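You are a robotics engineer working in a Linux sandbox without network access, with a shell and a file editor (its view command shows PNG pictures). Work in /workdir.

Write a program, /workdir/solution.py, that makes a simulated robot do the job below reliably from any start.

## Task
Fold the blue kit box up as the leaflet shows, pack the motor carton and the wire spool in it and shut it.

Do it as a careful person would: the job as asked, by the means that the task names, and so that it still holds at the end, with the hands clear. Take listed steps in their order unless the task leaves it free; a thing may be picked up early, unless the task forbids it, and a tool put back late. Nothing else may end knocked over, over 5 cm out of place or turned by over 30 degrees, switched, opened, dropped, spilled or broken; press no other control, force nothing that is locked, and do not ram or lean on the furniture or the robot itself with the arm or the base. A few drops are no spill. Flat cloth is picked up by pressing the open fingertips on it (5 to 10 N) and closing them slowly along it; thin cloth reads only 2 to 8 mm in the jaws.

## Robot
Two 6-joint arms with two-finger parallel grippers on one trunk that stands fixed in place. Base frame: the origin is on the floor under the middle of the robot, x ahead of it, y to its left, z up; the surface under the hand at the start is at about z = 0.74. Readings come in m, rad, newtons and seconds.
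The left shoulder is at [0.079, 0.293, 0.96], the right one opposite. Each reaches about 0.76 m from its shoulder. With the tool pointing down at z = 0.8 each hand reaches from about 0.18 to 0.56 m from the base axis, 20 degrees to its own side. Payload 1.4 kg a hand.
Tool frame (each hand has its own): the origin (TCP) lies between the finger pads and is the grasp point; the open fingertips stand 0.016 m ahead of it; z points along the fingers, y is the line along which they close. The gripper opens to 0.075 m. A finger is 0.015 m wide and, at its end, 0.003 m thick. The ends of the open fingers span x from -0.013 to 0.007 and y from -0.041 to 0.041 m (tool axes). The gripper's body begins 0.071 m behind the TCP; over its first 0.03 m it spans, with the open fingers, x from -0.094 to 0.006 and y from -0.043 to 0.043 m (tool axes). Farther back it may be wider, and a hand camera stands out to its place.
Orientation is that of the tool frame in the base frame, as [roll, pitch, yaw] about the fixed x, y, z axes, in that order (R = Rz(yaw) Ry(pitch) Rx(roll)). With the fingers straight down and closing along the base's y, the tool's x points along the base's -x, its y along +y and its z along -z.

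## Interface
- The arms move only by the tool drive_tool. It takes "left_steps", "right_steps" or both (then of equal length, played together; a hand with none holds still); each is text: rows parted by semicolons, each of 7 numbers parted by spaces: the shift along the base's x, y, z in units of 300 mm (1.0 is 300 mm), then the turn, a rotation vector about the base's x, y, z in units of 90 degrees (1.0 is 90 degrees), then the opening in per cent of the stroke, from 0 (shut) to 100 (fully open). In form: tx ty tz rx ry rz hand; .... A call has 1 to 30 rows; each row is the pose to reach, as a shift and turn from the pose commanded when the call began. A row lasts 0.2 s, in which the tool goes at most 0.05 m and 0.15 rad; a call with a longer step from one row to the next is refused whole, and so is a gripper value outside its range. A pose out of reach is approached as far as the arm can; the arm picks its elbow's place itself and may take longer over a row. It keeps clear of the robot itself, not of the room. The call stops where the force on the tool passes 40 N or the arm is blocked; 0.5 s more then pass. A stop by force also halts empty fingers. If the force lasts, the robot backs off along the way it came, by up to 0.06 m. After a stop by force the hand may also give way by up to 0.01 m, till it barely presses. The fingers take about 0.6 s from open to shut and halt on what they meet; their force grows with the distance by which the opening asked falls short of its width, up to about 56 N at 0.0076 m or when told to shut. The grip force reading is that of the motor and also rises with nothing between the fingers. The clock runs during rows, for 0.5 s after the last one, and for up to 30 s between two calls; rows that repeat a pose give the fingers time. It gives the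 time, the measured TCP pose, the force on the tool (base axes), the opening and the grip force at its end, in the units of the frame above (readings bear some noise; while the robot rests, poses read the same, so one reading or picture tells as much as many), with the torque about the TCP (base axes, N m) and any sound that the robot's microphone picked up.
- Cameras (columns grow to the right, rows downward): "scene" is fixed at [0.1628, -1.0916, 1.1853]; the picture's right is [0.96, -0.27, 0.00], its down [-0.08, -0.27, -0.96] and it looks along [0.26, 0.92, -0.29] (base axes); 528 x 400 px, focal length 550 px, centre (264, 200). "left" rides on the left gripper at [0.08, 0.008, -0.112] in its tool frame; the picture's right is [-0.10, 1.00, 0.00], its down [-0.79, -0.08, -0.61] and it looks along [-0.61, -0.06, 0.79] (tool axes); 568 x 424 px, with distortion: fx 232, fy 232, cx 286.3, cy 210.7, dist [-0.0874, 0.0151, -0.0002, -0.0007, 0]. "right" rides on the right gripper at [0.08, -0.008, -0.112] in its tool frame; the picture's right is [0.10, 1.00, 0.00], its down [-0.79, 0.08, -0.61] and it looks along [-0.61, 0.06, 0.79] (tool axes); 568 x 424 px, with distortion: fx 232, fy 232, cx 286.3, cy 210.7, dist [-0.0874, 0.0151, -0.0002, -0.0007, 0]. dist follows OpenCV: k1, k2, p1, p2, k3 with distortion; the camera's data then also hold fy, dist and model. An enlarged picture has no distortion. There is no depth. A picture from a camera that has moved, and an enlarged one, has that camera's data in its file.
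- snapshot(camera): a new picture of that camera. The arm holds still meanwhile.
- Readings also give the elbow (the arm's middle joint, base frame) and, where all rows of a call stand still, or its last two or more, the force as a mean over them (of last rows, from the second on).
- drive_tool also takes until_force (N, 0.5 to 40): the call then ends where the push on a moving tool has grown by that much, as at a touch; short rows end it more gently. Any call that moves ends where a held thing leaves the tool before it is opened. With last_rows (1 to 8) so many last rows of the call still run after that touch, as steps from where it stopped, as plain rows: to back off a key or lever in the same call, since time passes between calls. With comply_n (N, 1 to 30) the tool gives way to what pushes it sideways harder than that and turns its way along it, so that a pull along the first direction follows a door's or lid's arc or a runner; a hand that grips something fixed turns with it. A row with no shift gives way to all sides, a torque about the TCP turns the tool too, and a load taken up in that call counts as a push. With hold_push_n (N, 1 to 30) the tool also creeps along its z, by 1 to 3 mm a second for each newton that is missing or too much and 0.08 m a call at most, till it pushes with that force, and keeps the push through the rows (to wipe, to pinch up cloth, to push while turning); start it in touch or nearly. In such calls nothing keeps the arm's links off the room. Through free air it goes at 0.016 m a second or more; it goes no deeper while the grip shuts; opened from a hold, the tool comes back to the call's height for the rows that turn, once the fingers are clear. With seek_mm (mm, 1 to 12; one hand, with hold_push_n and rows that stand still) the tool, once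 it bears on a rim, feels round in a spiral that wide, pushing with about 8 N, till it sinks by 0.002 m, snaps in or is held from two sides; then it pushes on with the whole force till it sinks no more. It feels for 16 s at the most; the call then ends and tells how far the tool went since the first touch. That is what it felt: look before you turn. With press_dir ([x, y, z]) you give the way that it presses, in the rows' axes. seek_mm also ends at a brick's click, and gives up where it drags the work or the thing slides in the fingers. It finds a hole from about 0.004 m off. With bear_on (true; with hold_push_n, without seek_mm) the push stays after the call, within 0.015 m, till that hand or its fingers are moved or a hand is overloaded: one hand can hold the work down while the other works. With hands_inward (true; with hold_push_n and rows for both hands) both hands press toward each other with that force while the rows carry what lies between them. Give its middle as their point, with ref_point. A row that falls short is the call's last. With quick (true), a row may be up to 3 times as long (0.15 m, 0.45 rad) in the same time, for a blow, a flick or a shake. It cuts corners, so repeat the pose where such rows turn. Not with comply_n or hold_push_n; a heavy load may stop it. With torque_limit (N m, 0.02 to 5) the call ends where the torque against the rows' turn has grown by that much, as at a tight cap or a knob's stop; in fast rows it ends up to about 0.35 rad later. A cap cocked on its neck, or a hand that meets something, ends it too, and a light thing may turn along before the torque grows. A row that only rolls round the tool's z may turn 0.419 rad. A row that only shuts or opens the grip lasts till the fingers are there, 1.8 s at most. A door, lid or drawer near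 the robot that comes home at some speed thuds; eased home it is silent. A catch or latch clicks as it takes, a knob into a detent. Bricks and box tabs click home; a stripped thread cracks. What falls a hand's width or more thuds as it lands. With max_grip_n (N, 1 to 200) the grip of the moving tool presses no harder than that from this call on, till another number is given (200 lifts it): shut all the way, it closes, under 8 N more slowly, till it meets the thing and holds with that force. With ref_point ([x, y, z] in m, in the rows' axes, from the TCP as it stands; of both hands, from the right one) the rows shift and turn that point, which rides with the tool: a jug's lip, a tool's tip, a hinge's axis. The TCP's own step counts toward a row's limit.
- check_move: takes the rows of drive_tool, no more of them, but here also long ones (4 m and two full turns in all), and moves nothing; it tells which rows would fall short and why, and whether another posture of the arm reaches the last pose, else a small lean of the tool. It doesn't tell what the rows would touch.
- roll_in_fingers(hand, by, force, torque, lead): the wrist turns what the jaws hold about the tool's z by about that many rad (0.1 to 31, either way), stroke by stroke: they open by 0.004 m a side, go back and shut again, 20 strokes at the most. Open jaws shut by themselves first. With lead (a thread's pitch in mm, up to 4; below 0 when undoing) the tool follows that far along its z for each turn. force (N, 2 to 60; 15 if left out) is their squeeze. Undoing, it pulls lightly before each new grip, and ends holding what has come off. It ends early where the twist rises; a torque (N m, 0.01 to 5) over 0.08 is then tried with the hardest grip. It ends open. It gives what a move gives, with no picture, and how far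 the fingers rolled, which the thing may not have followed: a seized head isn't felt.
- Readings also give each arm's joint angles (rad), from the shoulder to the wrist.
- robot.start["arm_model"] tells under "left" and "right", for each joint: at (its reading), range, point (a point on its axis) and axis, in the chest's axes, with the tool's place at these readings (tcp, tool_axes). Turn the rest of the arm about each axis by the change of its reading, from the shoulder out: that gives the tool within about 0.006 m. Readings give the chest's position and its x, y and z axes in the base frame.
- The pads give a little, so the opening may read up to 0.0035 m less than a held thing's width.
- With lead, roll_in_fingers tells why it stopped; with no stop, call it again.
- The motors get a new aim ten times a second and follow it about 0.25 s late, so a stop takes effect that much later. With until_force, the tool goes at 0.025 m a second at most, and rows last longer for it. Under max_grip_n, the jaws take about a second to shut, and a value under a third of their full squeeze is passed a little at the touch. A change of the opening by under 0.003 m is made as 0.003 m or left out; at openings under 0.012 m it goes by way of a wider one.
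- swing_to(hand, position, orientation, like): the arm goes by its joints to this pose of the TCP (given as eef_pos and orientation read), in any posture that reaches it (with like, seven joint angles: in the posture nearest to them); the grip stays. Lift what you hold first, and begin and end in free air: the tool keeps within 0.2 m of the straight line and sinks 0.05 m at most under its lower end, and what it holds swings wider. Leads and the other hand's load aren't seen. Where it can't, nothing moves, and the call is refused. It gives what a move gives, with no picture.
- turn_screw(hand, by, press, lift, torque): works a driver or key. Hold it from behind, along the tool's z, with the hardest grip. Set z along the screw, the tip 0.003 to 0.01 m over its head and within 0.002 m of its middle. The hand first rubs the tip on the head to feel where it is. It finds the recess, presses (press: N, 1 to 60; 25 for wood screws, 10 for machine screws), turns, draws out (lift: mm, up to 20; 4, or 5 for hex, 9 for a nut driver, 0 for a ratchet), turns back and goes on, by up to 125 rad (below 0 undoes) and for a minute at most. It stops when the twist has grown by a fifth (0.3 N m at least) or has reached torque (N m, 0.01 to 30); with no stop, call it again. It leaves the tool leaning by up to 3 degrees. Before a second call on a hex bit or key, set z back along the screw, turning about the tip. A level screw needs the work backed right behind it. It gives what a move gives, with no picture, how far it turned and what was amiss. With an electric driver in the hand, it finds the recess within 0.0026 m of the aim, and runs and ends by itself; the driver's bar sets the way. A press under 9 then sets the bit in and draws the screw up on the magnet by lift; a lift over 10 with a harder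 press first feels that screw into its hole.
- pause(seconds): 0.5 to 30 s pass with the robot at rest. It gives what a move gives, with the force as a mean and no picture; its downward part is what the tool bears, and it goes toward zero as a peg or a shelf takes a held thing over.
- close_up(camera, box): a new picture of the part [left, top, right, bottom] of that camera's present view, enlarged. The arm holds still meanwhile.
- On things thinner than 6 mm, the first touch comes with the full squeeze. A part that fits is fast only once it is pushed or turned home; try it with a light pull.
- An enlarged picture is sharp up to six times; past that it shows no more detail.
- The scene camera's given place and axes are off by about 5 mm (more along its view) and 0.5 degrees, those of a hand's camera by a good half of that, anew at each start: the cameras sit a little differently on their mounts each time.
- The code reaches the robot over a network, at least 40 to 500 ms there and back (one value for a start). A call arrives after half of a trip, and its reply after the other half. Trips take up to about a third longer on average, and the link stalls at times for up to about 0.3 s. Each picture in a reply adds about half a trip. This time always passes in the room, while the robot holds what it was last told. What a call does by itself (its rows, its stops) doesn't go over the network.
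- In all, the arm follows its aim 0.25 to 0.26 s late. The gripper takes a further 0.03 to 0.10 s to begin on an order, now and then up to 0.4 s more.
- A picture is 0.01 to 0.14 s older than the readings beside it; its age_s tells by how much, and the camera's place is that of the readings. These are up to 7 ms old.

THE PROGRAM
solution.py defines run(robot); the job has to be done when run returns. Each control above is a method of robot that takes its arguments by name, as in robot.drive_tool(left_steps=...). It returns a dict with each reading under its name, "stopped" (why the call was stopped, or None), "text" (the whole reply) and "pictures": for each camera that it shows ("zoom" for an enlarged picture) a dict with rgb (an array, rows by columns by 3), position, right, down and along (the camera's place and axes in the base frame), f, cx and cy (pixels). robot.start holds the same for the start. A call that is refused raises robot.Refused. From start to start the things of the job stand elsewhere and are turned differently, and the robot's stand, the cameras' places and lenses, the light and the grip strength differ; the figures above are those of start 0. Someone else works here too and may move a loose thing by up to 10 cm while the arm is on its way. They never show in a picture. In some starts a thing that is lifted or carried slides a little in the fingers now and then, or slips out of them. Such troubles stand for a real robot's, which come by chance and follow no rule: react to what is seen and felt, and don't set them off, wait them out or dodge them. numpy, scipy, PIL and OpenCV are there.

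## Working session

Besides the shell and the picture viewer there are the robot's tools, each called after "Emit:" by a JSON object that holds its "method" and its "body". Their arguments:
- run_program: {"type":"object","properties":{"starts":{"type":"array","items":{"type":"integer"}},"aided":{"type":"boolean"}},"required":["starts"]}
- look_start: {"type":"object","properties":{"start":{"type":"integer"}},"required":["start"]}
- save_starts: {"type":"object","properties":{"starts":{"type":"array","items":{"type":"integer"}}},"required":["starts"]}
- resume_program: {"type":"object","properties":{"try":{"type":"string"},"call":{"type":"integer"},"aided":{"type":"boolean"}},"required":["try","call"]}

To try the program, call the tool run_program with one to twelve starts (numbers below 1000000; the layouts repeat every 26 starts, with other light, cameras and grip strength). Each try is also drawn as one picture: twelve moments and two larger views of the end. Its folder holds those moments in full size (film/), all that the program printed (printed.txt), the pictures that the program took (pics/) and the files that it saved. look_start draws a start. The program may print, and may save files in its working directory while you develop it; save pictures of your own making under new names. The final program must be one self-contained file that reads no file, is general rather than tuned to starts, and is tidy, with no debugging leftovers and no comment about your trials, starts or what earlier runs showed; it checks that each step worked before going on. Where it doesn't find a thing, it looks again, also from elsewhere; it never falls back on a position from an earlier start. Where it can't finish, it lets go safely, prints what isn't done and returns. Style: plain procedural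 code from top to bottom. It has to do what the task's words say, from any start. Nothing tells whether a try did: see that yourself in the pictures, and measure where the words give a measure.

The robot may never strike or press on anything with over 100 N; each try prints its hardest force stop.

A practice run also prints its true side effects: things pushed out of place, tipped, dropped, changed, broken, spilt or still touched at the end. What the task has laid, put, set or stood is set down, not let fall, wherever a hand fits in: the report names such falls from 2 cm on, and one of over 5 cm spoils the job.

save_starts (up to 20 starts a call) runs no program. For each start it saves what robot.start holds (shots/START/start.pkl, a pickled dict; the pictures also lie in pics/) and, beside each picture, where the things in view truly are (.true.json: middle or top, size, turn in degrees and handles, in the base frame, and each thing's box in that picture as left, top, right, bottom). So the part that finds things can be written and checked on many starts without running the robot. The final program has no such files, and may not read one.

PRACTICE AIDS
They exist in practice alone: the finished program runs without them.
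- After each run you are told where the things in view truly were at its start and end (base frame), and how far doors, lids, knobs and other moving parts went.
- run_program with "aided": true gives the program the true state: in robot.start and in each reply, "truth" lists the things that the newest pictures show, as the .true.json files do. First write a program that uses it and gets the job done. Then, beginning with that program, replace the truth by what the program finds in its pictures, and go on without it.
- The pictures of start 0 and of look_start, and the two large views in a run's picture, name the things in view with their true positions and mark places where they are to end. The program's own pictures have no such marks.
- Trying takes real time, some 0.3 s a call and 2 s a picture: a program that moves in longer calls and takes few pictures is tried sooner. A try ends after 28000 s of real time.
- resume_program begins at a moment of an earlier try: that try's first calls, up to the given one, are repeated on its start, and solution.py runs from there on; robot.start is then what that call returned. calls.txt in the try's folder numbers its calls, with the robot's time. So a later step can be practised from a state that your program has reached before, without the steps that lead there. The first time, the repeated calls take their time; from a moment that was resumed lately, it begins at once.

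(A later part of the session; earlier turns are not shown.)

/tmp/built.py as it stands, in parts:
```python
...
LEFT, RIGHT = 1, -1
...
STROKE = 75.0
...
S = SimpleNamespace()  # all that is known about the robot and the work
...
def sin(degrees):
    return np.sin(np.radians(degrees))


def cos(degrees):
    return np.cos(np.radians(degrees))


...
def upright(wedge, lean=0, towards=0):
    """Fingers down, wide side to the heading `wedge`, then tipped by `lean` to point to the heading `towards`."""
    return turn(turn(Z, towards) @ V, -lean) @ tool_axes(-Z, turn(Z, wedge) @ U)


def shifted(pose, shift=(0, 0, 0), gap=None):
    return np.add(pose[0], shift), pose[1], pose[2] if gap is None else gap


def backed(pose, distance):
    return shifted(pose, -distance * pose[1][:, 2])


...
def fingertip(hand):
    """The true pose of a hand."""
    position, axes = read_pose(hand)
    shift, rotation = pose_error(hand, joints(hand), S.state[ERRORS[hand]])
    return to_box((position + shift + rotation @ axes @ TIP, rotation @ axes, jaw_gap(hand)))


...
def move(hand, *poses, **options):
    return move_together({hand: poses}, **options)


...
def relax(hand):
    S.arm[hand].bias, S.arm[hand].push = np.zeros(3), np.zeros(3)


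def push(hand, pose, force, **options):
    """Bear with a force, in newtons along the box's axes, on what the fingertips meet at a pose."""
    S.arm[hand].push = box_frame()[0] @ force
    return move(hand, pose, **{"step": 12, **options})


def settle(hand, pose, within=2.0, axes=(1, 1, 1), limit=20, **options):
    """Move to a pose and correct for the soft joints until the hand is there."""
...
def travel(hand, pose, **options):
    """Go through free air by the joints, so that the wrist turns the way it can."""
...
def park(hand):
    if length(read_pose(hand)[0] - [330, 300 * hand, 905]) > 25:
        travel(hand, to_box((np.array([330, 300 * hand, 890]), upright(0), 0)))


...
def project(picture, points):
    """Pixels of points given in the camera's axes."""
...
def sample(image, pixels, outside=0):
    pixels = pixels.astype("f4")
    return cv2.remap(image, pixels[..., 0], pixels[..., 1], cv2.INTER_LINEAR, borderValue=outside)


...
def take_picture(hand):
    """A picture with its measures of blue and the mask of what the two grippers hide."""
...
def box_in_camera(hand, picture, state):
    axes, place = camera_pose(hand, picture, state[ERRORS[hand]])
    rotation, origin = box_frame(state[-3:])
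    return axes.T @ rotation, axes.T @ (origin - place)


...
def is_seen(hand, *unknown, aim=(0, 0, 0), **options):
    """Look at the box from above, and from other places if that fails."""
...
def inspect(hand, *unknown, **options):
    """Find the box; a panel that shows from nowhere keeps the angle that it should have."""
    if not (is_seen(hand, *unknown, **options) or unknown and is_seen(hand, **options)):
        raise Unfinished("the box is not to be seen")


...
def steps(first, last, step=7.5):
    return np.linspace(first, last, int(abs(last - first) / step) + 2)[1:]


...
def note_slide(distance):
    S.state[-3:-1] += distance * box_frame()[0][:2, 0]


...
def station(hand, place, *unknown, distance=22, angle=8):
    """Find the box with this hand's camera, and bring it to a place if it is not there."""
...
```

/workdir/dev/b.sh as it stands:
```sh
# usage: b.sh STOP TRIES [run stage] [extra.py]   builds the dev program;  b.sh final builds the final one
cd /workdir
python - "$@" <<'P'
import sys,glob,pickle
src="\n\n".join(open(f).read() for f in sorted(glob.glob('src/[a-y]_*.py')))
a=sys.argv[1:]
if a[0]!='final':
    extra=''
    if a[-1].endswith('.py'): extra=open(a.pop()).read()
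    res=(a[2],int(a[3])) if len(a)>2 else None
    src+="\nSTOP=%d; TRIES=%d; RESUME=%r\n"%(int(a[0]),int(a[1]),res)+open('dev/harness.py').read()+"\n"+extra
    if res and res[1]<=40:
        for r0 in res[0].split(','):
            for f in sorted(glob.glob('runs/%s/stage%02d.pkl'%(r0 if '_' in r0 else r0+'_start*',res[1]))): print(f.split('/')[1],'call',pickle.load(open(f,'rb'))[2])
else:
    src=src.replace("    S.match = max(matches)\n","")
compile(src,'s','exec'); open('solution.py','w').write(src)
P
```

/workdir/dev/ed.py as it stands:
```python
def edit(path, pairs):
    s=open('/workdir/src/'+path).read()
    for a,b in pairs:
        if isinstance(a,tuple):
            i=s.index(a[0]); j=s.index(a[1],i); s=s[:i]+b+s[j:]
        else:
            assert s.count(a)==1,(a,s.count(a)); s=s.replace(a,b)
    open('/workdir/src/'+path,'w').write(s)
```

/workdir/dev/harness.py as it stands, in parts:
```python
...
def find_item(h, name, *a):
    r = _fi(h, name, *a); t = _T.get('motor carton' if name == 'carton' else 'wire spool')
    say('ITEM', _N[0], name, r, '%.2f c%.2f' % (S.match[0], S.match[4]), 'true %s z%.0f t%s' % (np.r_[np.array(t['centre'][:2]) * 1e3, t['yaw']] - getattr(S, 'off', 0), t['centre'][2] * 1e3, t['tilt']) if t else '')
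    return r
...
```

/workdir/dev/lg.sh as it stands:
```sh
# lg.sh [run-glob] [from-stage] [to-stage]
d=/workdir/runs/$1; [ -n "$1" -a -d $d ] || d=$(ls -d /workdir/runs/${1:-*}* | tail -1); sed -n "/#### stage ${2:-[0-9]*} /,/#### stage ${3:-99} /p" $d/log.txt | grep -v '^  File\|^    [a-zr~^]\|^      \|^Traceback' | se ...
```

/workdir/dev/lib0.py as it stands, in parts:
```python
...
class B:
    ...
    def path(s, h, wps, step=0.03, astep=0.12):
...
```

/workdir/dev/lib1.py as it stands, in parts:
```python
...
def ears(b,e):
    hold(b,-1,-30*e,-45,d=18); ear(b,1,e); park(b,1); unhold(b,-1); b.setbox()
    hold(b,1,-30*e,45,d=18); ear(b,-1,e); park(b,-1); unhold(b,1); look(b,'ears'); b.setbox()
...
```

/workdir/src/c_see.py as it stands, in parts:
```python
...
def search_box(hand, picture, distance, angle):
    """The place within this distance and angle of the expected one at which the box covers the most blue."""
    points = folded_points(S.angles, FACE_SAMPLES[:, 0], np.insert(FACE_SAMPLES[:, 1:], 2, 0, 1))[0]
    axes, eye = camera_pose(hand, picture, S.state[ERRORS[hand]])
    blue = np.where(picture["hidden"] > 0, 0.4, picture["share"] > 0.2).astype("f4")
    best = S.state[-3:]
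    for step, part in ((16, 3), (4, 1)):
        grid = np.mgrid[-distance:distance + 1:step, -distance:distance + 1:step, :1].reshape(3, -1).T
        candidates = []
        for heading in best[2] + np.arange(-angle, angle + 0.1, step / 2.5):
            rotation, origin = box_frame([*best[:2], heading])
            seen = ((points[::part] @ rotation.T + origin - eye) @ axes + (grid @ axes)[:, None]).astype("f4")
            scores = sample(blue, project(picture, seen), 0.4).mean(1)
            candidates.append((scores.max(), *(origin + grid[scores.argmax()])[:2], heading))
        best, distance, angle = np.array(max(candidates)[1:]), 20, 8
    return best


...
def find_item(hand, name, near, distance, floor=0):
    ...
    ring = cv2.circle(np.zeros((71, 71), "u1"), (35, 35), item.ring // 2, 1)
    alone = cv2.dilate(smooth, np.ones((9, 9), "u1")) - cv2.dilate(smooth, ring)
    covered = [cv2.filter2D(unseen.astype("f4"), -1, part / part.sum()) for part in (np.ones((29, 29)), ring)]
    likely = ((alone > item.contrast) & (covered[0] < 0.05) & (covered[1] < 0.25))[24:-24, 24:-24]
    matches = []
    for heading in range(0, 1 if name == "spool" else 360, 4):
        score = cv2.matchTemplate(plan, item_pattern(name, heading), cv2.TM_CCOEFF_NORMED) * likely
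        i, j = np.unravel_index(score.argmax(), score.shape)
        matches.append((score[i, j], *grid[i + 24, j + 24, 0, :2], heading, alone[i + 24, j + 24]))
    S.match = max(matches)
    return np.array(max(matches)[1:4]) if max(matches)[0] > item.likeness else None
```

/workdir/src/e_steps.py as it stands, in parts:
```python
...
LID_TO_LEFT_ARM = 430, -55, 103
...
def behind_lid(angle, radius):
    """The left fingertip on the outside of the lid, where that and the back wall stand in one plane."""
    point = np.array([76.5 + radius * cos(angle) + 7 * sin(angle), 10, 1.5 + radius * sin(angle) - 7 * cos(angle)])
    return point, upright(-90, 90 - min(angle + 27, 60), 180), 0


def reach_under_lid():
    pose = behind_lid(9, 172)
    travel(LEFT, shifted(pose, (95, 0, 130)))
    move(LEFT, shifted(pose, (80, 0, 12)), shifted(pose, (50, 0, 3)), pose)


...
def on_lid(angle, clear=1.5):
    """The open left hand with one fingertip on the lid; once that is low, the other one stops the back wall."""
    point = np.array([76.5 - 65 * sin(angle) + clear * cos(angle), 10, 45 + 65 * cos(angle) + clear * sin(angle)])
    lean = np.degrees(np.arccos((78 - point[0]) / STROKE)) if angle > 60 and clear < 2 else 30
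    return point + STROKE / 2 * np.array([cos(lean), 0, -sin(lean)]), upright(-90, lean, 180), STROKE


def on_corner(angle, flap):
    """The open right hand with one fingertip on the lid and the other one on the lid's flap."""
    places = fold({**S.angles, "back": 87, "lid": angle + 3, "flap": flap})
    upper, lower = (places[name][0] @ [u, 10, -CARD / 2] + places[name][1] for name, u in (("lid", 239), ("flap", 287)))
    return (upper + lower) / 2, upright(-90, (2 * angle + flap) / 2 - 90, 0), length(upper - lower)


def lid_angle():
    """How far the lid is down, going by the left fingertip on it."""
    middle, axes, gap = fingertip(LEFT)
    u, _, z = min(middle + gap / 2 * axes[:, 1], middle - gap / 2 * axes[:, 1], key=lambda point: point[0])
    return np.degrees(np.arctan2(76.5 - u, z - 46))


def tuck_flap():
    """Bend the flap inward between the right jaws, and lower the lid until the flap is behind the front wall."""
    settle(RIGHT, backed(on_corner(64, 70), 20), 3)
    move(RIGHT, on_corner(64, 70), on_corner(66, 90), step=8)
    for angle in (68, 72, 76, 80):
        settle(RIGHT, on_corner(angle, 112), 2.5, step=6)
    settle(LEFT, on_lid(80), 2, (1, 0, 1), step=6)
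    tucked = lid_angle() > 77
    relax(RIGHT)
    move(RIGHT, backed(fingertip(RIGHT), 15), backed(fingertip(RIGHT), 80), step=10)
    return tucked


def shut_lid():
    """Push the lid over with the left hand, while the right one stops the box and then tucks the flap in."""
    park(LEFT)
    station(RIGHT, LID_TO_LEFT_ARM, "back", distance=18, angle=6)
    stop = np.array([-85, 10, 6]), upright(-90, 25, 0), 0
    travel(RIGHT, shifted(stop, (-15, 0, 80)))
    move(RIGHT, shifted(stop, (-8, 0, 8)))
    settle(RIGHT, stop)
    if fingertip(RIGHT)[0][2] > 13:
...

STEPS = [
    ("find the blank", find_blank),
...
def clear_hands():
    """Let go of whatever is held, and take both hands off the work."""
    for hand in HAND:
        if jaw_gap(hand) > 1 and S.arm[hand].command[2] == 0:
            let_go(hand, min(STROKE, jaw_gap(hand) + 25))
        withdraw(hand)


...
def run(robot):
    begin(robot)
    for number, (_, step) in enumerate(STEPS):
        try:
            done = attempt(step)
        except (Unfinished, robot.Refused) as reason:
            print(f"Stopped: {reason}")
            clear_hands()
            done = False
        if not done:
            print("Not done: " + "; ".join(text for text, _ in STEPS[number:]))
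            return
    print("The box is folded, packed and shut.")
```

```bash
cd /workdir; sed 's/  */ /g' runs/099_start129/log.txt | grep -v '^ File\|^Traceback' | cut -c1-150 | sed -n '1,75p'
```

```text
#### stage 23 exp call 618 top 86.4 time 1143.3 real 0
 619 r travel -68 53 126 > -70 52 125 box(-18,3,-3,t0) 
LOOK 620 r 171/0.64 170/0.63 ok [437.6 -79.3 100.4] err [ 0.6 -0.6 0.2] flap 85/37 lid 97/85 bk 86/86 beL 100/89 cpu2.1
 622 r travel -83 38 131 > -80 38 133 box(-18,3,-3,t0) 
LOOK 623 r 164/0.65 163/0.64 ok [438.3 -79.5 100.3] err [ 1.3 -0.7 0.1] flap 85/37 lid 99/85 bk 85/86 beL 100/89 cpu2.1
 625 r travel -83 38 131 > -82 37 132 box(-18,3,-3,t0) 
LOOK 626 r 192/0.68 193/0.68 ok [438.3 -79.2 100.3] err [ 1.2 -0.4 0.1] flap 24/37 lid 99/85 bk 85/86 beL 100/89 cpu4.7
 628 r travel -68 23 136 > -71 23 138 box(-18,3,-3,t0) 
LOOK 629 r 101/0.36? 91/0.24? FAILED [435.9 -60.6 102.9] err [-1.1 18.2 2.6] flap 85/37 lid 94/85 bk 87/86 beL 100/89 cpu2.2
 630 r travel -117 34 134 > -116 35 132 box(-18,3,-3,t0) 
LOOK 631 r 167/0.55 168/0.55 ok [437.2 -78.1 100.6] err [0.2 0.6 0.3] flap 85/37 lid 97/85 bk 88/86 beL 100/89 cpu1.9
 633 r travel -140 10 90 > -142 11 90 box(-1,0,-0,t0) 
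 634 r -115 10 30 > -121 9 32 F0,-1,1 g0 box(-1,0,-0,t0) 
 635 r -83 10 25 > -86 11 23 F-3,-5,-2 g0 box(-1,0,-0,t0) 
 636 r -83 10 25 > -82 11 24 b3,-1,2 F-1,-3,-1 g0 box(-1,0,-0,t0) 
 637 r -83 10 52 > -82 11 50 b3,-1,2 F1,1,-2 g0 box(-1,0,-0,t0) lid=53 bk=50 beR=88 
 638 r -72 10 68 > -73 9 69 b3,-1,2 F1,1,-1 g0 box(-1,0,-0,t0) 
 639 r -58 10 95 > -56 10 93 b3,-1,2 F1,2,1 g0 box(-1,0,-0,t0) 
 640 r -38 10 122 > -37 9 123 b3,-1,2 F-1,-0,-2 g0 box(-1,0,-0,t0) 
 641 r -70 10 130 > -66 10 134 b3,-1,2 F2,3,1 g0 box(-1,0,-0,t0) 
 642 r -120 10 130 > -116 9 133 b3,-1,2 F2,3,-0 g0 box(-1,0,-0,t0) 
 643 r travel -71 81 106 > -74 79 104 box(-1,0,-0,t0) 
LOOK 644 r 238/0.74 ok [438.4 -77.9 100.6] err [1.4 0.9 0.4] flap 65/37 lid 51/53 bk 50/50 cpu1.9
 645 r travel -198 148 150 > -198 149 148 box(-1,1,-0,t0) 
 646 r travel -71 81 106 > -74 79 111 box(-1,1,-0,t0) 
LOOK 647 r 242/0.74 ok [437.9 -77.6 100.6] err [0.9 1.2 0.4] flap 65/37 bk 50/50 cpu1.1
 648 r travel -199 147 150 > -196 148 148 box(-1,1,-0,t0) 
 649 r travel -73 10 100 > -76 11 101 box(-1,1,-0,t0) 
 650 r -73 10 15 > -75 10 16 F-0,-0,-1 g40 box(-1,1,-0,t0) 
 651 r jaws 0 > 8.8 box(-0,1,-0,t0) in=94
 652 r -73 10 17 > -75 12 14 F-0,2,-0 g9 box(-0,1,-0,t0) 
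 653 r -50 11 17 > -53 12 15 F-0,1,-0 g9 box(21,4,3,t1) 
 654 r -73 10 1 > -76 11 12 F-2,1,6 g9 box(-3,1,0,t0) 
 655 r -76 11 12 > -77 11 14 F0,-1,0 g9 box(-3,1,0,t0) 
 656 r jaws 40 > 39.8 box(-3,1,0,t0) top=85
 657 r -76 11 97 > -76 12 93 F-1,1,-1 g40 box(-3,1,0,t0) 
 658 r travel -68 83 106 > -68 84 105 box(-3,1,0,t0) 
LOOK 659 r 236/0.74 ok [431.6 -57.4 102.9] err [ 1.5 0.4 -0.4] flap 65/37 wR 85/89 bk 49/50 cpu1.0
 660 r travel -100 10 86 > -98 12 86 box(-0,2,0,t0) 
 661 r -93 10 14 > -95 8 16 F-0,5,1 g0 box(-0,2,0,t0) 
 662 r -85 10 6 > -86 8 9 F-1,-4,-0 g0 box(-0,2,0,t0) 
 663 r -85 10 6 > -86 10 6 b1,1,-3 F-1,-0,1 g0 box(-0,2,0,t0) 
 664 l travel 342 10 151 > 342 11 151 box(-0,2,0,t0) 
 665 l 247 10 21 > 246 12 21 F1,-1,0 g0 box(-0,2,0,t0) 
 666 l 79 10 132 > 81 12 133 F2,1,1 g0 box(-0,2,0,t0) bk=51 
 667 l 41 10 58 > 56 5 86 F13,3,12 g75 box(-22,-4,-2,t0) lid=64 bk=65 beL=93 beR=97 
 668 r -120 10 115 > -121 10 119 F3,5,-0 g0 box(-26,-1,-2,t0) wL=87 wR=87 bk=66 beL=98 beR=103 
 669 l 213 10 223 > 212 12 218 F-3,-2,0 g0 box(-26,-1,-2,t0) lid=55 beL=96 beR=88 
 670 l travel 389 19 150 > 387 21 149 box(-26,-1,-2,t0) 
 671 r travel -68 83 106 > -71 83 106 box(-26,-1,-2,t0) bk=52 
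LOOK 672 r 244/0.72 ok [443.5 -99.7 101.5] err [1.5 0.1 0.3] flap 70/38 lid 53/55 wR 83/87 bk 53/52 cpu2.1
 673 r travel -174 151 150 > -172 152 148 box(0,1,-0,t0) 
 674 l 413 34 159 > 413 36 155 F0,0,-1 g0 box(0,1,-0,t0) 
 675 r -172 152 158 > -172 151 156 F0,0,-1 g0 box(0,1,-0,t0) 
#### again 23 call 675
 try: done = attempt(counted)
 ~~~~~~~^^^^^^^^^
 if step():
 ~~~~^^
 if tries[0] > TRIES: raise Unfinished('dev limit')
 ^^^^^^^^^^^^^^^^^^^^^^^^^^^^^
<run_path>.Unfinished: dev limit

#### end 23 call 675 time 1245.7 real 67
```

```bash
cd /workdir; python - <<'P'
import sys; sys.path.insert(0,'dev')
from ed import edit
edit('e_steps.py', [
('''def on_corner(angle, flap):''','''def behind_wall(u, lean):
    """The open left hand with its lower fingertip level with the middle of the back wall."""
    return np.array([u, 10, 27]) + STROKE / 2 * np.array([-cos(lean), 0, sin(lean)]), upright(-90, lean, 180), STROKE


def on_corner(angle, flap):'''),
('''    settle(RIGHT, backed(on_corner(64, 70), 20), 3)
    move(RIGHT, on_corner(64, 70), on_corner(66, 90), step=8)
''','''    corner = on_corner(64, min(70, S.angles["flap"] + 10))
    settle(RIGHT, backed(corner, 20), 3)
    move(RIGHT, corner, on_corner(66, 90), step=8)
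'''),
(('def shut_lid():','STEPS = ['),'''def push_lid_over():
    """Bring the back wall upright and the lid two thirds of the way down, with the left hand."""
    if S.angles["lid"] < 20:
        reach_under_lid()
        move(LEFT, *(behind_lid(*pair) for pair in ((30, 172), (50, 172), (70, 170), (85, 150), (92, 130))), step=20)
        move(LEFT, *(shifted(on_lid(angle, 5), -angle / 6 * U) for angle in (10, 25, 40, 55, 65)), step=15)
    else:
        # A lid that is creased already would fold too early and set its wings on the back ears.
        travel(LEFT, shifted(behind_wall(170, 66), 110 * Z))
        move(LEFT, *(behind_wall(*pair) for pair in ((170, 66), (72, 66), (72, 38))), step=15)


def lid_is_down():
    S.angles.update(back=87, lid=94, flap=85)
    seen = is_seen(RIGHT, "lid", aim=(-15, -45, 25))
    return seen and S.angles["back"] > 78 and S.angles["back"] + S.angles["lid"] > 174


def flap_is_outside():
    """Whether anything blue shows beyond the front wall, seen from above the box."""
    travel(RIGHT, (np.array([-80, 40, 130]), upright(-100, 20, -40), 0))
    picture = take_picture(RIGHT)
    rotation, shift = box_in_camera(RIGHT, picture, S.state)
    points = np.array([(-88, v, 46) for v in range(-50, 51, 10)])
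    return np.median(sample(picture["share"], project(picture, points @ rotation.T + shift)[None])) > 0.2


def spring_lid_open():
    """Lift the lid by a flap that has stayed outside."""
    way = [(np.array([u, 10, z]), upright(-90, 55, 0), 0)
           for u, z in ((-140, 90), (-115, 30), (-83, 25), (-83, 52), (-70, 80), (-120, 130))]
    travel(RIGHT, way[0])
    move(RIGHT, *way[1:], step=10)


def shut_lid():
    """Push the lid over with the left hand, while the right one stops the box and then tucks the flap in."""
    park(LEFT)
    station(RIGHT, LID_TO_LEFT_ARM, "back", distance=18, angle=6)
    stop = np.array([-85, 10, 6]), upright(-90, 25, 0), 0
    travel(RIGHT, shifted(stop, (-15, 0, 80)))
    move(RIGHT, shifted(stop, (-8, 0, 8)))
    settle(RIGHT, stop)
    if fingertip(RIGHT)[0][2] > 13:
        return False
    push_lid_over()
    note_slide(fingertip(RIGHT)[0][0] + 81)
    wings_in = lid_angle() > 54
    if wings_in:
        settle(LEFT, on_lid(64), 2, (1, 0, 1), 30, step=8)
        note_slide(fingertip(RIGHT)[0][0] + 81)
    relax(RIGHT)
    move(RIGHT, shifted(stop, (-15, 0, 14)), (np.array([-120, 10, 115]), upright(-90, 45, 0), 0))
    if wings_in and tuck_flap():
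        push(LEFT, on_lid(88), (-1, 0, -3), step=4)
        relax(LEFT)
        push(LEFT, on_lid(92), (-2, 0, -8), dwell=5)
    sprung = {"back": 50, "lid": 0.55 * lid_angle(), "flap": S.angles["flap"]}
    relax(LEFT)
    move(LEFT, *(on_lid(angle, 8) for angle in steps(lid_angle(), 10, 15)),
         *(behind_lid(*pair) for pair in ((92, 130), (70, 170), (60, 260))))
    park(LEFT)
    if wings_in and lid_is_down():
        if not flap_is_outside():
            park(RIGHT)
            return True
        spring_lid_open()
        sprung["flap"] = 38
    S.angles.update(sprung)
    inspect(RIGHT, "back", "lid")
    return False


'''),
])
P
cat > dev/e49.py <<'P'
def exp():
    for a in S.arm.values(): vars(a).setdefault('most_card', 500); vars(a).setdefault('balance', np.ones(3, 'f4'))
    print(lid_is_down(), flap_is_outside())
    spring_lid_open()
    S.angles.update(back=50, lid=48, flap=38)
    inspect(RIGHT, "back", "lid")
    clear_hands()
    return shut_lid()
P
sh dev/b.sh 24 1 094_start129 618 dev/e49.py
```

```text
(no output)
```

Emit:
{"method": "resume_program", "body": {"try": "094_start129", "call": 618, "aided": true}}

```text
start 129: the program ran to its end; ended at 1263 s after 68 calls; force stops 0; side effects: none; picture: runs/100_start129/film.png
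truly, at the start (base frame, m): blue kit box middle [0.363, -0.137, 0.741], turned -73.0 degrees; motor carton middle [0.423, 0.173, 0.754], turned 97.0 degrees; blue kit box inside top [0.365, -0.137, 0.743], turned -73.0 degrees; wire spool middle [0.405, -0.373, 0.753], turned -98.0 degrees; duster middle [0.642, 0.35, 0.76], its own corners [[0.691, 0.378, 0.746], [0.735, 0.305, 0.741], [0.643, 0.376, 0.78], [0.59, 0.427, 0.741]], 20% lying open; blue kit box right front ear middle [0.298, -0.269, 0.741], turned to -0.0 degrees (shut 90.0, open 0.0); blue kit box right side middle [0.394, -0.241, 0.741], turned to 0.0 degrees (shut 90.0, open 0.0)
truly, at the end (base frame, m): blue kit box inside top [0.433, -0.076, 0.743], turned 13.0 degrees; blue kit box wall top middle [0.451, -0.149, 0.785], turned to 84.4 degrees (shut 90.0, open 0.0); blue kit box front wall middle [0.452, -0.152, 0.763], turned to 89.3 degrees (shut 90.0, open 0.0); blue kit box lid flap middle [0.449, -0.141, 0.761], turned to 84.1 degrees (shut 90.0, open 0.0); blue kit box left side middle [0.35, -0.098, 0.763], turned to 91.4 degrees (shut 90.0, open 0.0); blue kit box left lid wing middle [0.352, -0.092, 0.765], turned to 88.0 degrees (shut 90.0, open 0.0); blue kit box lid middle [0.432, -0.071, 0.781], turned to 95.4 degrees (shut 90.0, open 0.0); blue kit box right side middle [0.518, -0.058, 0.763], turned to 89.7 degrees (shut 90.0, open 0.0); blue kit box back wall middle [0.416, -0.002, 0.763], turned to 87.2 degrees (shut 90.0, open 0.0); duster middle [0.642, 0.35, 0.76], its own corners [[0.691, 0.378, 0.746], [0.735, 0.305, 0.741], [0.643, 0.376, 0.78], [0.59, 0.427, 0.741]], 20% lying open
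truly, parts that move: blue kit box right front ear turns from 90 (shut) to 0 (open) degrees: -0 at the start, -0 to -0 on the way, -0 at the end; blue kit box right side turns from 90 (shut) to 0 (open) degrees: 0 at the start, 0 to 89.7 on the way, 89.7 at the end; blue kit box lid flap turns from 90 (shut) to 0 (open) degrees: 37.2 at the start, 37.2 to 93 on the way, 84.1 at the end; blue kit box wall top turns from 90 (shut) to 0 (open) degrees: 86.4 at the start, 84.4 to 86.8 on the way, 84.4 at the end; blue kit box front wall turns from 90 (shut) to 0 (open) degrees: 89.3 at the start, 89.3 to 90.6 on the way, 89.3 at the end; blue kit box lid turns from 90 (shut) to 0 (open) degrees: 85.4 at the start, 52.6 to 95.5 on the way, 95.4 at the end; blue kit box left lid wing turns from 90 (shut) to 0 (open) degrees: 88.7 at the start, 88 to 89.3 on the way, 88 at the end; blue kit box left side turns from 90 (shut) to 0 (open) degrees: 91.4 at the start, 91.4 to 91.4 on the way, 91.4 at the end
True True
end 24 calls 686 retries []
```

```bash
cd /workdir; sed 's/  */ /g' $(ls -d runs/* | tail -1)/log.txt | grep -v '^ File\|^Traceback' | cut -c1-150 | sed -n '1,80p'
```

```text
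#### stage 23 exp call 618 top 86.4 time 1143.3 real 0
 619 r travel -83 38 131 > -85 37 130 box(-18,3,-3,t0) 
LOOK 620 r 160/0.59 78/0.29? ok [438.3 -78.9 100.4] err [ 1.3 -0.1 0.1] flap 85/37 lid 99/85 bk 86/86 cpu2.8
 621 r travel -80 40 130 > -77 39 129 box(0,1,-0,t0) 
 623 r travel -140 10 90 > -138 9 92 box(0,1,-0,t0) 
 624 r -120 10 130 > -120 9 132 F-1,-5,-1 g0 box(0,1,-0,t0) lid=53 bk=50 
 625 r travel -71 80 106 > -73 80 106 box(0,1,-0,t0) 
LOOK 626 r 274/0.76 ok [438.5 -77.6 100.7] err [1.5 1.2 0.4] flap 39/37 lid 50/53 bk 50/50 wR 85/89 cpu2.7
 627 l 391 37 159 > 391 39 155 F1,-2,-0 g0 box(-1,2,-0,t0) beR=88 
 628 r -74 81 115 > -74 83 112 F-0,-0,-2 g0 box(-1,2,-0,t0) 
 629 r travel -198 148 150 > -193 149 151 box(-1,2,-0,t0) 
 630 r travel -71 81 106 > -73 78 110 box(-1,2,-0,t0) 
LOOK 631 r 275/0.76 ok [438.3 -77.7 100.6] err [1.2 1.1 0.3] bk 50/50 wR 85/89 cpu1.4
 632 r travel -199 147 150 > -196 149 151 box(-1,1,-0,t0) 
 633 r travel -73 10 100 > -74 11 105 box(-1,1,-0,t0) 
 634 r -73 10 15 > -73 9 21 F-1,4,1 g40 box(-1,1,-0,t0) 
 635 r -73 10 15 > -73 9 15 b-1,1,-5 F0,-1,0 g40 box(-1,1,-0,t0) 
 636 r jaws 0 > 8.8 box(1,1,1,t0) 
 637 r -73 10 17 > -74 14 14 F-1,0,-4 g9 box(1,3,1,t1) 
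 638 r -50 11 17 > -52 11 17 F-0,3,-1 g9 box(22,4,3,t1) 
 639 r -73 10 1 > -75 10 10 F-1,1,4 g9 box(-2,0,0,t0) 
 640 r -75 10 10 > -75 11 11 F-0,1,-0 g9 box(-2,1,0,t0) 
 641 r jaws 40 > 39.8 box(-2,1,0,t0) top=85
 642 r -74 10 95 > -75 11 90 F0,2,-2 g40 box(-2,1,0,t0) 
 643 r travel -68 83 106 > -67 83 104 box(-2,1,0,t0) 
LOOK 644 r 266/0.74 ok [431.2 -56.4 103.3] err [2.2 0.4 0. ] bk 50/49 wR 84/89 cpu1.4
 645 r travel -100 10 86 > -99 12 87 box(0,2,-0,t0) in=94 
 646 r -93 10 14 > -95 8 15 F-1,0,1 g0 box(0,2,-0,t0) 
 647 r -85 10 6 > -86 8 8 F1,-3,-0 g0 box(0,2,-0,t0) 
 648 r -85 10 6 > -86 10 5 b1,2,-2 F0,-3,-1 g0 box(0,2,-0,t0) 
 649 l travel 155 10 171 > 154 8 174 box(0,2,-0,t0) 
 650 l 42 10 50 > 46 10 51 F3,1,1 g75 box(-6,2,-0,t0) lid=70 bk=85 
 651 l 48 10 52 > 51 9 52 F1,0,0 g75 box(-0,2,-0,t0) 
 652 l 48 10 52 > 49 9 53 b-3,0,-0 F3,1,1 g75 box(-1,2,-0,t0) 
 653 r -120 10 115 > -119 9 120 F1,3,-0 g0 box(-1,2,-0,t0) 
 654 r -49 10 119 > -51 9 123 F-2,8,-1 g45 box(-2,1,1,t0) 
 655 r -49 10 119 > -49 9 120 b1,1,-3 F-0,1,-0 g45 box(-3,1,1,t0) 
 656 r -46 10 88 > -51 12 86 b1,1,-3 F-1,1,1 g36 box(-1,2,-0,t0) flap=55 lid=78 
 657 r -43 10 83 > -53 11 81 b1,1,-3 F-3,3,2 g30 box(-0,2,1,t0) flap=60 lid=80 
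 658 r -43 10 83 > -51 9 80 b11,0,-2 F-3,2,1 g30 box(1,0,1,t0) flap=66 
 659 r -43 10 83 > -46 9 79 b18,1,1 F-5,-1,1 g30 box(4,1,2,t0) flap=79 
 660 r -43 10 83 > -45 9 81 b20,2,4 F-5,-6,1 g30 box(5,1,1,t0) 
 661 r -45 10 74 > -45 10 79 b19,3,5 F-5,1,2 g30 box(5,1,1,t0) 
 662 r -45 10 74 > -45 10 79 b19,3,0 F-5,5,5 g30 box(5,1,1,t0) 
 663 r -45 10 74 > -45 10 79 b18,3,-4 F-5,3,7 g30 box(5,1,1,t0) 
 664 r -45 10 74 > -45 9 79 b17,4,-9 F-5,0,6 g30 box(5,1,1,t0) 
 665 r -47 10 65 > -47 9 76 b16,4,-12 F-6,2,10 g29 box(5,1,1,t0) 
 666 r -47 10 65 > -49 8 67 b11,4,-16 F-5,-0,7 g30 box(6,1,1,t0) flap=84 
 667 r -47 10 65 > -50 8 67 b12,4,-16 F-5,0,7 g30 box(6,1,1,t0) 
 668 r -47 10 65 > -50 8 67 b12,5,-15 F-7,-1,7 g30 box(6,1,1,t0) 
 669 r -48 10 57 > -48 8 64 b13,6,-14 F-5,6,9 g30 box(6,1,1,t0) flap=90 
 670 r -48 10 57 > -48 8 64 b10,6,-16 F-6,6,10 g31 box(6,1,1,t0) 
 671 r -48 10 57 > -48 8 64 b7,6,-18 F-4,2,8 g30 box(6,1,1,t0) 
 672 r -48 10 57 > -49 9 57 b5,6,-18 F-1,1,4 g29 box(6,1,1,t0) flap=92 lid=84 
 673 l 45 10 39 > 51 10 41 b-3,0,-0 F3,2,2 g75 box(6,1,1,t0) 
 674 l 45 10 39 > 50 10 39 b-8,0,-1 F8,4,4 g75 box(6,1,1,t0) lid=86 
 675 l 45 10 39 > 50 10 39 b-12,0,-1 F7,1,4 g75 box(6,1,1,t0) 
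 676 l 45 10 39 > 49 10 38 b-16,0,-1 F9,3,5 g75 box(6,1,1,t0) lid=87 
 677 r -108 11 112 > -105 12 111 F1,1,-1 g30 box(-10,1,-0,t0) flap=90 
 678 l 45 10 31 > 26 8 28 b-19,-0,0 F1,1,1 g75 box(-19,-0,1,t0) flap=85 lid=94 bk=87 
 679 l 45 10 27 > 28 6 24 F-3,-1,6 g75 box(-19,-0,1,t0) 
 680 l 213 10 223 > 211 9 221 F-0,3,-3 g0 box(-17,-0,-0,t0) 
 681 l travel 376 17 150 > 373 16 150 box(-17,-0,-0,t0) 
 682 r travel -82 39 131 > -85 39 130 box(-17,-0,-0,t0) 
LOOK 683 r 129/0.46? 190/0.76 ok [437.8 -78. 103.6] err [0.7 0.8 0.3] flap 85/84 lid 99/95 bk 85/87 cpu2.5
 684 r travel -80 40 130 > -78 40 132 box(-1,1,-0,t0) 
 686 r travel -190 157 150 > -190 155 150 box(-1,1,-0,t0) 
#### end 24 call 686 time 1263.2 real 79
```

```bash
cd /workdir; python - <<'P'
import re,glob,numpy as np
for d in sorted(glob.glob('runs/09[467]_*')):
    out={}
    for l in open(d+'/log.txt'):
        m=re.match(r'ITEM (\d+) (\w+) .*true \[(.*?)\] z(\d+)',l)
        if m:
            p=np.array(m[3].split(),float)[:2]; L=out.setdefault(m[2],[])
            if not L or np.hypot(*(p-L[-1][1]))>25: L.append((int(m[1]),p))
    big=[l.split()[0]+l[l.index('box('):].split()[0] for l in open(d+'/log.txt') if 'travel' in l and 'box(' in l and np.hypot(*map(float,l[l.index('box(')+4:].split(',')[:2]))>24]
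    print(d[5:],' | '.join(k[0]+' '+' '.join('%d:(%.0f,%.0f)'%(c,*p) for c,p in L) for k,L in out.items()), big[2:5])
P
```

```text
094_start122 c 14:(402,312) 32:(460,397) 499:(402,-36) | s 35:(358,-221) 51:(457,-368) 524:(448,-90) ['3box(4,-37,-1,t0)']
094_start123 c 14:(405,159) 32:(443,404) 514:(400,-36) | s 35:(427,-369) 547:(449,-84) ['3box(34,-94,-14,t0)']
094_start125 c 14:(473,103) 35:(454,396) 526:(400,-34) | s 38:(431,-372) 550:(446,-86) ['3box(45,-103,-28,t0)']
094_start126 c 14:(417,126) 32:(448,399) 528:(402,-36) | s 35:(412,-374) 553:(450,-86) ['3box(59,-98,-35,t0)']
094_start127 c 14:(525,154) 37:(452,400) 506:(399,-35) | s 40:(522,-316) 64:(456,-369) 530:(446,-81) ['3box(27,-76,-7,t0)']
094_start128 c 14:(441,188) 27:(537,196) 44:(451,396) 522:(406,-36) | s 47:(442,-314) 66:(434,-376) 549:(446,-84) ['3box(33,-102,-14,t0)']
094_start129 c 14:(423,173) 31:(437,395) 542:(394,-33) | s 34:(405,-373) 52:(451,-365) 567:(447,-82) ['3box(-57,-137,17,t0)']
094_start130 c 14:(400,309) 30:(462,399) 493:(401,-36) | s 33:(428,-218) 51:(460,-370) 519:(448,-85) ['3box(-43,44,19,t0)']
094_start144 c 14:(458,267) 33:(449,398) 490:(395,-38) | s 36:(478,-206) 55:(453,-370) 518:(443,-85) ['3box(-34,-10,-9,t0)']
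094_start42 c 14:(379,323) 29:(456,390) 520:(396,-37) | s 32:(367,-215) 48:(451,-375) 545:(446,-85) ['3box(-29,67,-22,t0)']
096_start1015 c 14:(411,320) 31:(450,406) 509:(396,-33) | s 34:(464,-167) 53:(455,-362) 535:(443,-83) ['3box(-18,103,-2,t0)']
096_start1016 c 14:(460,253) 32:(462,405) 545:(398,-36) | s 35:(447,-269) 53:(461,-370) 572:(443,-88) ['3box(-2,-84,30,t0)']
096_start1017 c 14:(416,169) 31:(451,395) 527:(400,-36) | s 34:(396,-321) 52:(448,-376) 552:(448,-88) ['3box(-38,-135,8,t0)']
096_start1018 c 14:(482,248) 27:(413,266) 43:(457,395) 530:(404,-38) | s 46:(476,-208) 64:(452,-369) 557:(445,-82) []
096_start1019 c 14:(413,266) 30:(449,403) 480:(523,392) 501:(399,-34) | s 33:(434,-220) 51:(448,-370) 526:(447,-82) ['3box(20,39,3,t0)']
096_start1020  []
096_start1021 c 14:(393,336) 31:(451,403) 520:(397,-30) | s 34:(396,-210) 52:(456,-369) 545:(447,-78) []
096_start1022 c 18:(490,163) 38:(455,397) | s 41:(468,-373) ['3box(62,-99,-51,t0)', '5box(62,-99,-51,t0)', '7box(62,-99,-51,t0)']
096_start1023 c 14:(407,324) 32:(458,395) 503:(402,-43) | s 35:(463,-210) 53:(439,-372) 532:(453,-92) ['3box(26,15,-24,t0)']
096_start1024 c 14:(470,102) 32:(445,406) 531:(399,-38) | s 35:(467,-365) 564:(451,-87) ['3box(0,-142,-4,t0)']
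096_start1025 c 14:(390,308) 29:(454,400) 551:(402,-35) | s 32:(384,-223) 49:(458,-369) 579:(451,-87) []
096_start1026 c 14:(342,335) 40:(457,397) 551:(405,-36) | s 43:(338,-214) 61:(449,-377) 579:(450,-87) ['3box(-26,87,2,t0)']
097_start1020 c 18:(409,288) 36:(437,395) 503:(486,326) 522:(398,-37) | s 39:(449,-225) 57:(428,-369) 546:(448,-84) []
097_start1022 c 14:(490,163) 34:(459,395) 545:(402,-35) | s 37:(468,-373) 572:(447,-83) ['3box(62,-99,-51,t0)', '5box(2,24,2,t0)']
097_start1027 c 14:(396,232) 31:(447,400) 509:(399,-35) | s 34:(369,-322) 51:(449,-367) 534:(447,-83) ['3box(6,-116,-27,t0)']
097_start1028 c 14:(458,267) 32:(448,398) 492:(402,-39) | s 35:(478,-206) 53:(456,-370) 516:(448,-84) ['3box(-34,-10,-9,t0)']
097_start1029 c 14:(408,286) 31:(458,407) 532:(397,-37) | s 34:(408,-208) 52:(467,-367) 556:(449,-83) ['3box(33,40,55,t0)', '79box(35,13,20,t0)', '80box(35,13,20,t0)']
097_start1030 c 14:(379,323) 30:(454,388) 496:(401,-37) | s 33:(367,-215) 51:(454,-374) 521:(449,-90) ['3box(-29,67,-22,t0)']
097_start1031 c 14:(502,322) 36:(453,410) 535:(400,-37) | s 39:(477,-214) 52:(485,-285) 68:(457,-366) 560:(450,-88) ['3box(67,84,34,t0)']
097_start1032 c 14:(402,312) 28:(312,315) 42:(463,398) 534:(398,-34) | s 45:(358,-221) 60:(452,-369) 564:(447,-88) ['3box(4,-37,-1,t0)']
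097_start1033 c 16:(405,159) 34:(442,407) 548:(401,-36) | s 37:(427,-369) 573:(451,-86) ['3box(34,-94,-14,t0)', '5box(34,-94,-14,t0)']
097_start1034 c 14:(532,224) 32:(454,404) 502:(397,-31) | s 35:(530,-323) 58:(450,-371) 518:(421,-305) 537:(444,-80) ['3box(34,-61,-17,t0)']
097_start1035 c 14:(473,103) 31:(458,397) 502:(399,-38) | s 34:(431,-372) 526:(447,-87) ['3box(45,-103,-28,t0)']
097_start1036 c 14:(417,126) 31:(448,399) 500:(397,-34) | s 34:(412,-374) 524:(450,-84) ['3box(59,-98,-35,t0)']
```

```bash
cd /workdir; sh dev/lg.sh 097_start1033 5 6 | sed -n '33,90p' | cut -c1-130; for d in runs/09[467]_*; do grep -A4 "r travel -20 -117 52" $d/log.txt | sed 's/  */ /g' | awk -v d=$d 'NR%6==2||NR%6==3{printf "%s %s %s %s | ", $8,$9,$10,$11} NR%6==4{print $12,$13,$14,$15, d}'; done
```

```text
LOOK 127 r 294/0.85 ok [408.2 -5.7 -4.3] err [0.6 0.3 0.2] cpu0.2
 128 r travel -20 -117 52 > -20 -114 51  
 129 r -20 -107 1 > -18 -108 7 F-0,-1,4 g74  
 130 r -20 -72 3 > -20 -91 4 F-0,-4,2 g75  
 131 r -20 -112 52 > -22 -112 49 F3,2,-1 g75  
 132 r -20 -112 97 > -20 -113 93 F1,1,-2 g75  
 133 r travel -59 -89 106 > -54 -90 107  
LOOK 134 r 291/0.85 ok [408. -5.6 -4.3] err [0.4 1.4 0.2] cpu0.2
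 135 r travel 5 -152 80 > 4 -151 81  
 136 r 5 -139 40 > 3 -141 39 F1,-0,3 g45  
 137 r 5 -133 20 > 4 -134 22 F-1,-1,2 g45  
 138 r 5 -133 26 > 3 -134 24 F1,-0,-1 g45  
 139 r 5 -91 25 > 16 -112 24 F-4,-13,7 g45 box(6,3,3,t0) 
 140 r 5 -91 25 > 27 -105 24 b-9,18,0 F-0,-16,4 g45 box(12,9,6,t0) 
 141 r 5 -91 25 > -0 -75 29 b-14,14,0 F0,1,0 g45 box(12,9,6,t0) 
 142 r 5 -91 25 > -6 -88 25 b-9,0,0 F-1,-0,2 g45 box(12,9,6,t0) 
 143 r 5 -98 9 > 4 -97 10 F0,0,1 g0 box(12,9,6,t0) 
 144 l -14 119 85 > -17 120 83 F1,-0,-1 g0 box(12,9,6,t0) 
 145 l travel -101 299 150 > -101 298 147 box(12,9,6,t0) 
 146 r 4 -97 85 > 5 -97 85 F2,1,-4 g0 box(12,9,6,t0) 
 147 r travel -56 -299 150 > -57 -298 149 box(12,9,6,t0) 
#### again 5 call 147
 148 l travel -72 80 106 > -70 80 108 box(12,9,6,t0) 
LOOK 149 l 299/0.82 ok [421.9 3. 1.9] err [1.3 1. 0.3] sR -1/-0 sL 1/1 cpu1.7
 150 l travel -82 300 150 > -86 298 148  
 151 l travel -55 108 78 > -57 107 77  
 152 l -55 108 11 > -55 106 13 F-1,-1,1 g0  
 153 l -55 108 3 > -59 109 4 F-1,-1,10 g0  
 154 r travel -55 -108 78 > -57 -109 79  
 155 r -55 -108 11 > -56 -106 13 F-1,-1,1 g0  
 156 r -55 -108 11 > -56 -106 12 b1,-2,-2 F0,-1,0 g0  
 157 r -55 -108 3 > -60 -110 3 b1,-2,-2 F-3,-1,11 g0  
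 158 l -65 107 3 > -61 109 4 F4,1,11 g0  
 158 r -67 -109 3 > -64 -109 3 b1,-2,-2 F5,1,10 g0  
 159 l -75 107 3 > -76 107 5 F4,3,11 g0 box(-15,-4,-0,t0) 
 159 r -79 -109 3 > -79 -111 3 b1,-2,-2 F5,-1,10 g0 box(-15,-4,-0,t0) 
 160 l -73 107 3 > -72 107 4 F-3,2,10 g0 box(-15,-4,-0,t0) 
 160 r -80 -108 3 > -76 -110 3 b1,-2,-2 F1,-2,9 g0 box(-15,-4,-0,t0) 
 161 l -73 107 3 > -73 107 4 F-1,2,9 g0 box(-15,-4,-0,t0) 
 161 r -80 -108 3 > -77 -110 3 b1,-2,-2 F2,-1,9 g0 box(-15,-4,-0,t0) 
 162 l -73 107 3 > -73 107 5 F-1,-1,9 g0 box(-15,-4,-0,t0) 
 162 r -80 -108 3 > -76 -110 3 b1,-2,-2 F2,-2,9 g0 box(-15,-4,-0,t0) 
 163 l -73 107 75 > -73 106 75 F-1,-0,0 g0 box(-15,-4,-0,t0) 
 163 r -76 -110 73 > -77 -109 71 F-0,-0,0 g0 box(-15,-4,-0,t0) 
 164 r travel -70 -300 150 > -72 -299 149 box(7,-1,2,t0) 
 165 l travel -66 85 106 > -67 83 105 box(7,-1,2,t0) 
LOOK 166 l 296/0.85 ok [407. -0.5 1.5] err [0.4 0.5 0. ] sR -1/-0 sL 4/1 cpu1.7
 167 l travel -10 109 78 > -14 110 80  
 168 l -10 109 11 > -10 109 13 F-1,-0,0 g0  
 169 l -10 109 3 > -16 115 3 F-2,1,17 g0  
 170 r travel -68 -83 106 > -68 -83 108  
LOOK 171 r 300/0.84 ok [407.3 0.1 1.5] err [ 0.7 1.1 -0. ] cpu0.2
 172 r travel -20 -117 52 > -23 -115 53  
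 173 r -20 -107 1 > -19 -107 6 F-3,-1,4 g75  
 174 r -20 -72 3 > -21 -91 4 F-1,-5,2 g75  
 175 r -20 -112 52 > -23 -109 50 F4,2,-2 g75 box(-1,-0,0,t7) sL=7 wL=2 
 176 r -20 -112 97 > -22 -113 94 F-1,-0,-2 g75 box(-1,-0,0,t7) 
 177 r travel -68 -83 106 > -67 -83 105 box(-1,-0,0,t7) 
-109 7 F-1,-2,5 g75 | -91 5 F-1,-4,2 g75 | box(-1,-2,-0,t2) sL=2   runs/094_start122
-107 7 F-1,-1,4 g75 | -90 5 F-1,-5,4 g75 | box(0,-1,0,t4) sL=4 wL=2  runs/094_start123
-109 7 F-1,-1,6 g75 | -91 5 F-0,-5,3 g75 | box(1,-1,-0,t4) sL=3 wL=2  runs/094_start125
-107 7 F-0,-1,5 g75 | -89 4 F-1,-4,4 g75 | box(-0,-1,-0,t2) sL=2   runs/094_start126
-107 7 F-1,-2,5 g75 | -91 4 F-1,-5,3 g75 | box(0,-1,-0,t3) sL=3 wL=2  runs/094_start127
-108 6 F-0,-1,3 g75 | -91 4 F-2,-4,2 g75 | box(0,-2,-0,t3) sL=3 wL=2  runs/094_start128
-109 7 F-1,-0,4 g74 | -91 5 F-2,-5,-0 g75 | box(0,-1,0,t4) sL=4 wL=2  runs/094_start129
-108 7 F-1,-1,4 g74 | -90 4 F1,-4,2 g75 | box(-0,-2,-0,t3) sL=3 wL=2  runs/094_start130
-107 7 F-2,-2,5 g75 | -90 5 F-0,-4,3 g75 | box(-0,-1,0,t3) sL=3 wL=2  runs/094_start144
-109 7 F-1,-1,4 g75 | -92 4 F-1,-4,3 g75 | box(1,-2,-0,t2) sL=2   runs/094_start42
-107 7 F0,-0,4 g75 | -90 5 F-1,-4,2 g75 | box(1,-1,0,t3) sL=3 wL=2  runs/096_start1015
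-108 6 F-2,0,3 g74 | -90 4 F-1,-4,2 g75 | box(1,-1,0,t4) wL=2 sL=4  runs/096_start1016
-108 8 F-1,-0,5 g75 | -90 5 F0,-3,3 g75 | box(0,-1,-0,t3) sL=3 wL=2  runs/096_start1017
-109 8 F-2,-2,3 g75 | -90 6 F-2,-5,-0 g75 | box(0,-1,-0,t3) sL=3 wL=2  runs/096_start1018
-108 7 F-1,-0,4 g75 | -91 4 F0,-4,3 g75 | box(0,-2,-0,t3) sL=3 wL=2  runs/096_start1019
-108 7 F-1,-1,3 g75 | -92 5 F-1,-4,2 g75 | box(0,-2,-0,t4) sL=3 wL=2  runs/096_start1021
-108 6 F-1,-1,4 g75 | -90 4 F-2,-4,3 g75 | box(0,-1,0,t3) sL=3 wL=2  runs/096_start1023
-108 7 F-4,-2,4 g75 | -89 4 F-1,-4,3 g75 | box(-1,0,1,t3) sL=3 wL=2  runs/096_start1024
-109 7 F0,-0,4 g75 | -91 4 F-1,-4,2 g75 | box(0,-2,-0,t4) sL=3 wL=2  runs/096_start1025
-109 7 F-4,-2,4 g75 | -90 4 F-4,-4,4 g75 | box(1,-1,-0,t0)    runs/096_start1026
-110 7 F-5,-2,5 g75 | -90 5 F-4,-5,2 g75 | box(-0,0,0,t7) sL=7 wL=2  runs/096_start1026
-109 8 F0,-2,6 g75 | -91 5 F-1,-4,3 g75 | box(-0,0,1,t4) sL=4 wL=2  runs/097_start1020
-108 6 F-2,-2,4 g75 | -90 4 F-1,-4,3 g75 | box(1,-0,-0,t3) sL=3 wL=2  runs/097_start1022
-108 7 F-1,-1,4 g74 | -90 4 F-1,-4,2 g75 | box(-1,0,0,t3) sL=3 wL=2  runs/097_start1027
-108 6 F-0,-2,6 g75 | -89 4 F-1,-5,3 g75 | box(-0,-1,0,t2) sL=2   runs/097_start1028
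-108 7 F0,-1,6 g75 | -89 5 F-2,-4,3 g75 | box(-1,-0,-0,t4) sL=4 wL=2  runs/097_start1029
-108 7 F0,-0,4 g75 | -91 5 F1,-3,1 g75 | box(1,-2,-0,t3) sL=3 wL=2  runs/097_start1030
-108 6 F-1,-2,3 g75 | -91 4 F-2,-5,1 g75 | box(1,-1,-1,t2) sL=2   runs/097_start1031
-108 7 F-1,-1,4 g75 | -89 5 F-1,-5,1 g75 | box(-1,-1,-0,t3) sL=3   runs/097_start1032
-108 7 F-0,-1,4 g74 | -91 4 F-0,-4,2 g75 | box(-0,-1,-0,t0)    runs/097_start1033
-107 6 F-3,-1,4 g75 | -91 4 F-1,-5,2 g75 | box(-1,-0,0,t7) sL=7 wL=2  runs/097_start1033
-108 7 F-1,-2,4 g74 | -90 5 F-1,-5,4 g75 | box(0,-1,-0,t3) sL=3 wL=2  runs/097_start1034
-107 7 F0,-1,4 g75 | -89 5 F-1,-2,2 g75 | box(-0,-0,0,t3) sL=2   runs/097_start1035
-109 7 F0,-1,5 g75 | -90 4 F-1,-3,2 g75 | box(-0,-1,1,t3) sL=3 wL=2  runs/097_start1036
```

```bash
cd /workdir; python - <<'P'
import sys; sys.path.insert(0,'dev')
from ed import edit
edit('c_see.py', [
('''heading, alone[i + 24, j + 24]))
    S.match = max(matches)
    return np.array(max(matches)[1:4]) if max(matches)[0] > item.likeness else None''',
'''heading))
    likeness, *place = max(matches)
    return np.array(place) if likeness > item.likeness else None'''),
])
edit('e_steps.py', [
('''            print(f"Stopped: {reason}")
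            clear_hands()
''','''            print(f"Stopped: {reason}")
            with suppress(robot.Refused):
                clear_hands()
'''),
])
s=open('dev/harness.py').read()
s=s.replace(""", '%.2f c%.2f' % (S.match[0], S.match[4])""","")
open('dev/harness.py','w').write(s)
P
sh dev/b.sh final; awk 'length>120{print FILENAME": "FNR": "length}' solution.py; python -m pyflakes solution.py 2>&1 | head; python -m pycodestyle --max-line-length=120 solution.py 2>&1 | head; wc solution.py; python - <<'P'
import ast,re
s=open('/workdir/solution.py').read(); t=ast.parse(s)
for n in t.body:
    names=[n.name] if isinstance(n,(ast.FunctionDef,ast.ClassDef)) else [x.id for tt in getattr(n,'targets',[]) for x in ast.walk(tt) if isinstance(x,ast.Name)]
    for nm in names:
        if len(re.findall(r'\b'+nm+r'\b',s))<2: print('unused',nm)
P
cp solution.py dev/final_v2.py
```

```text
python3.13: No module named pyflakes
python3.13: No module named pycodestyle
 1628  9159 71294 solution.py
unused run
```

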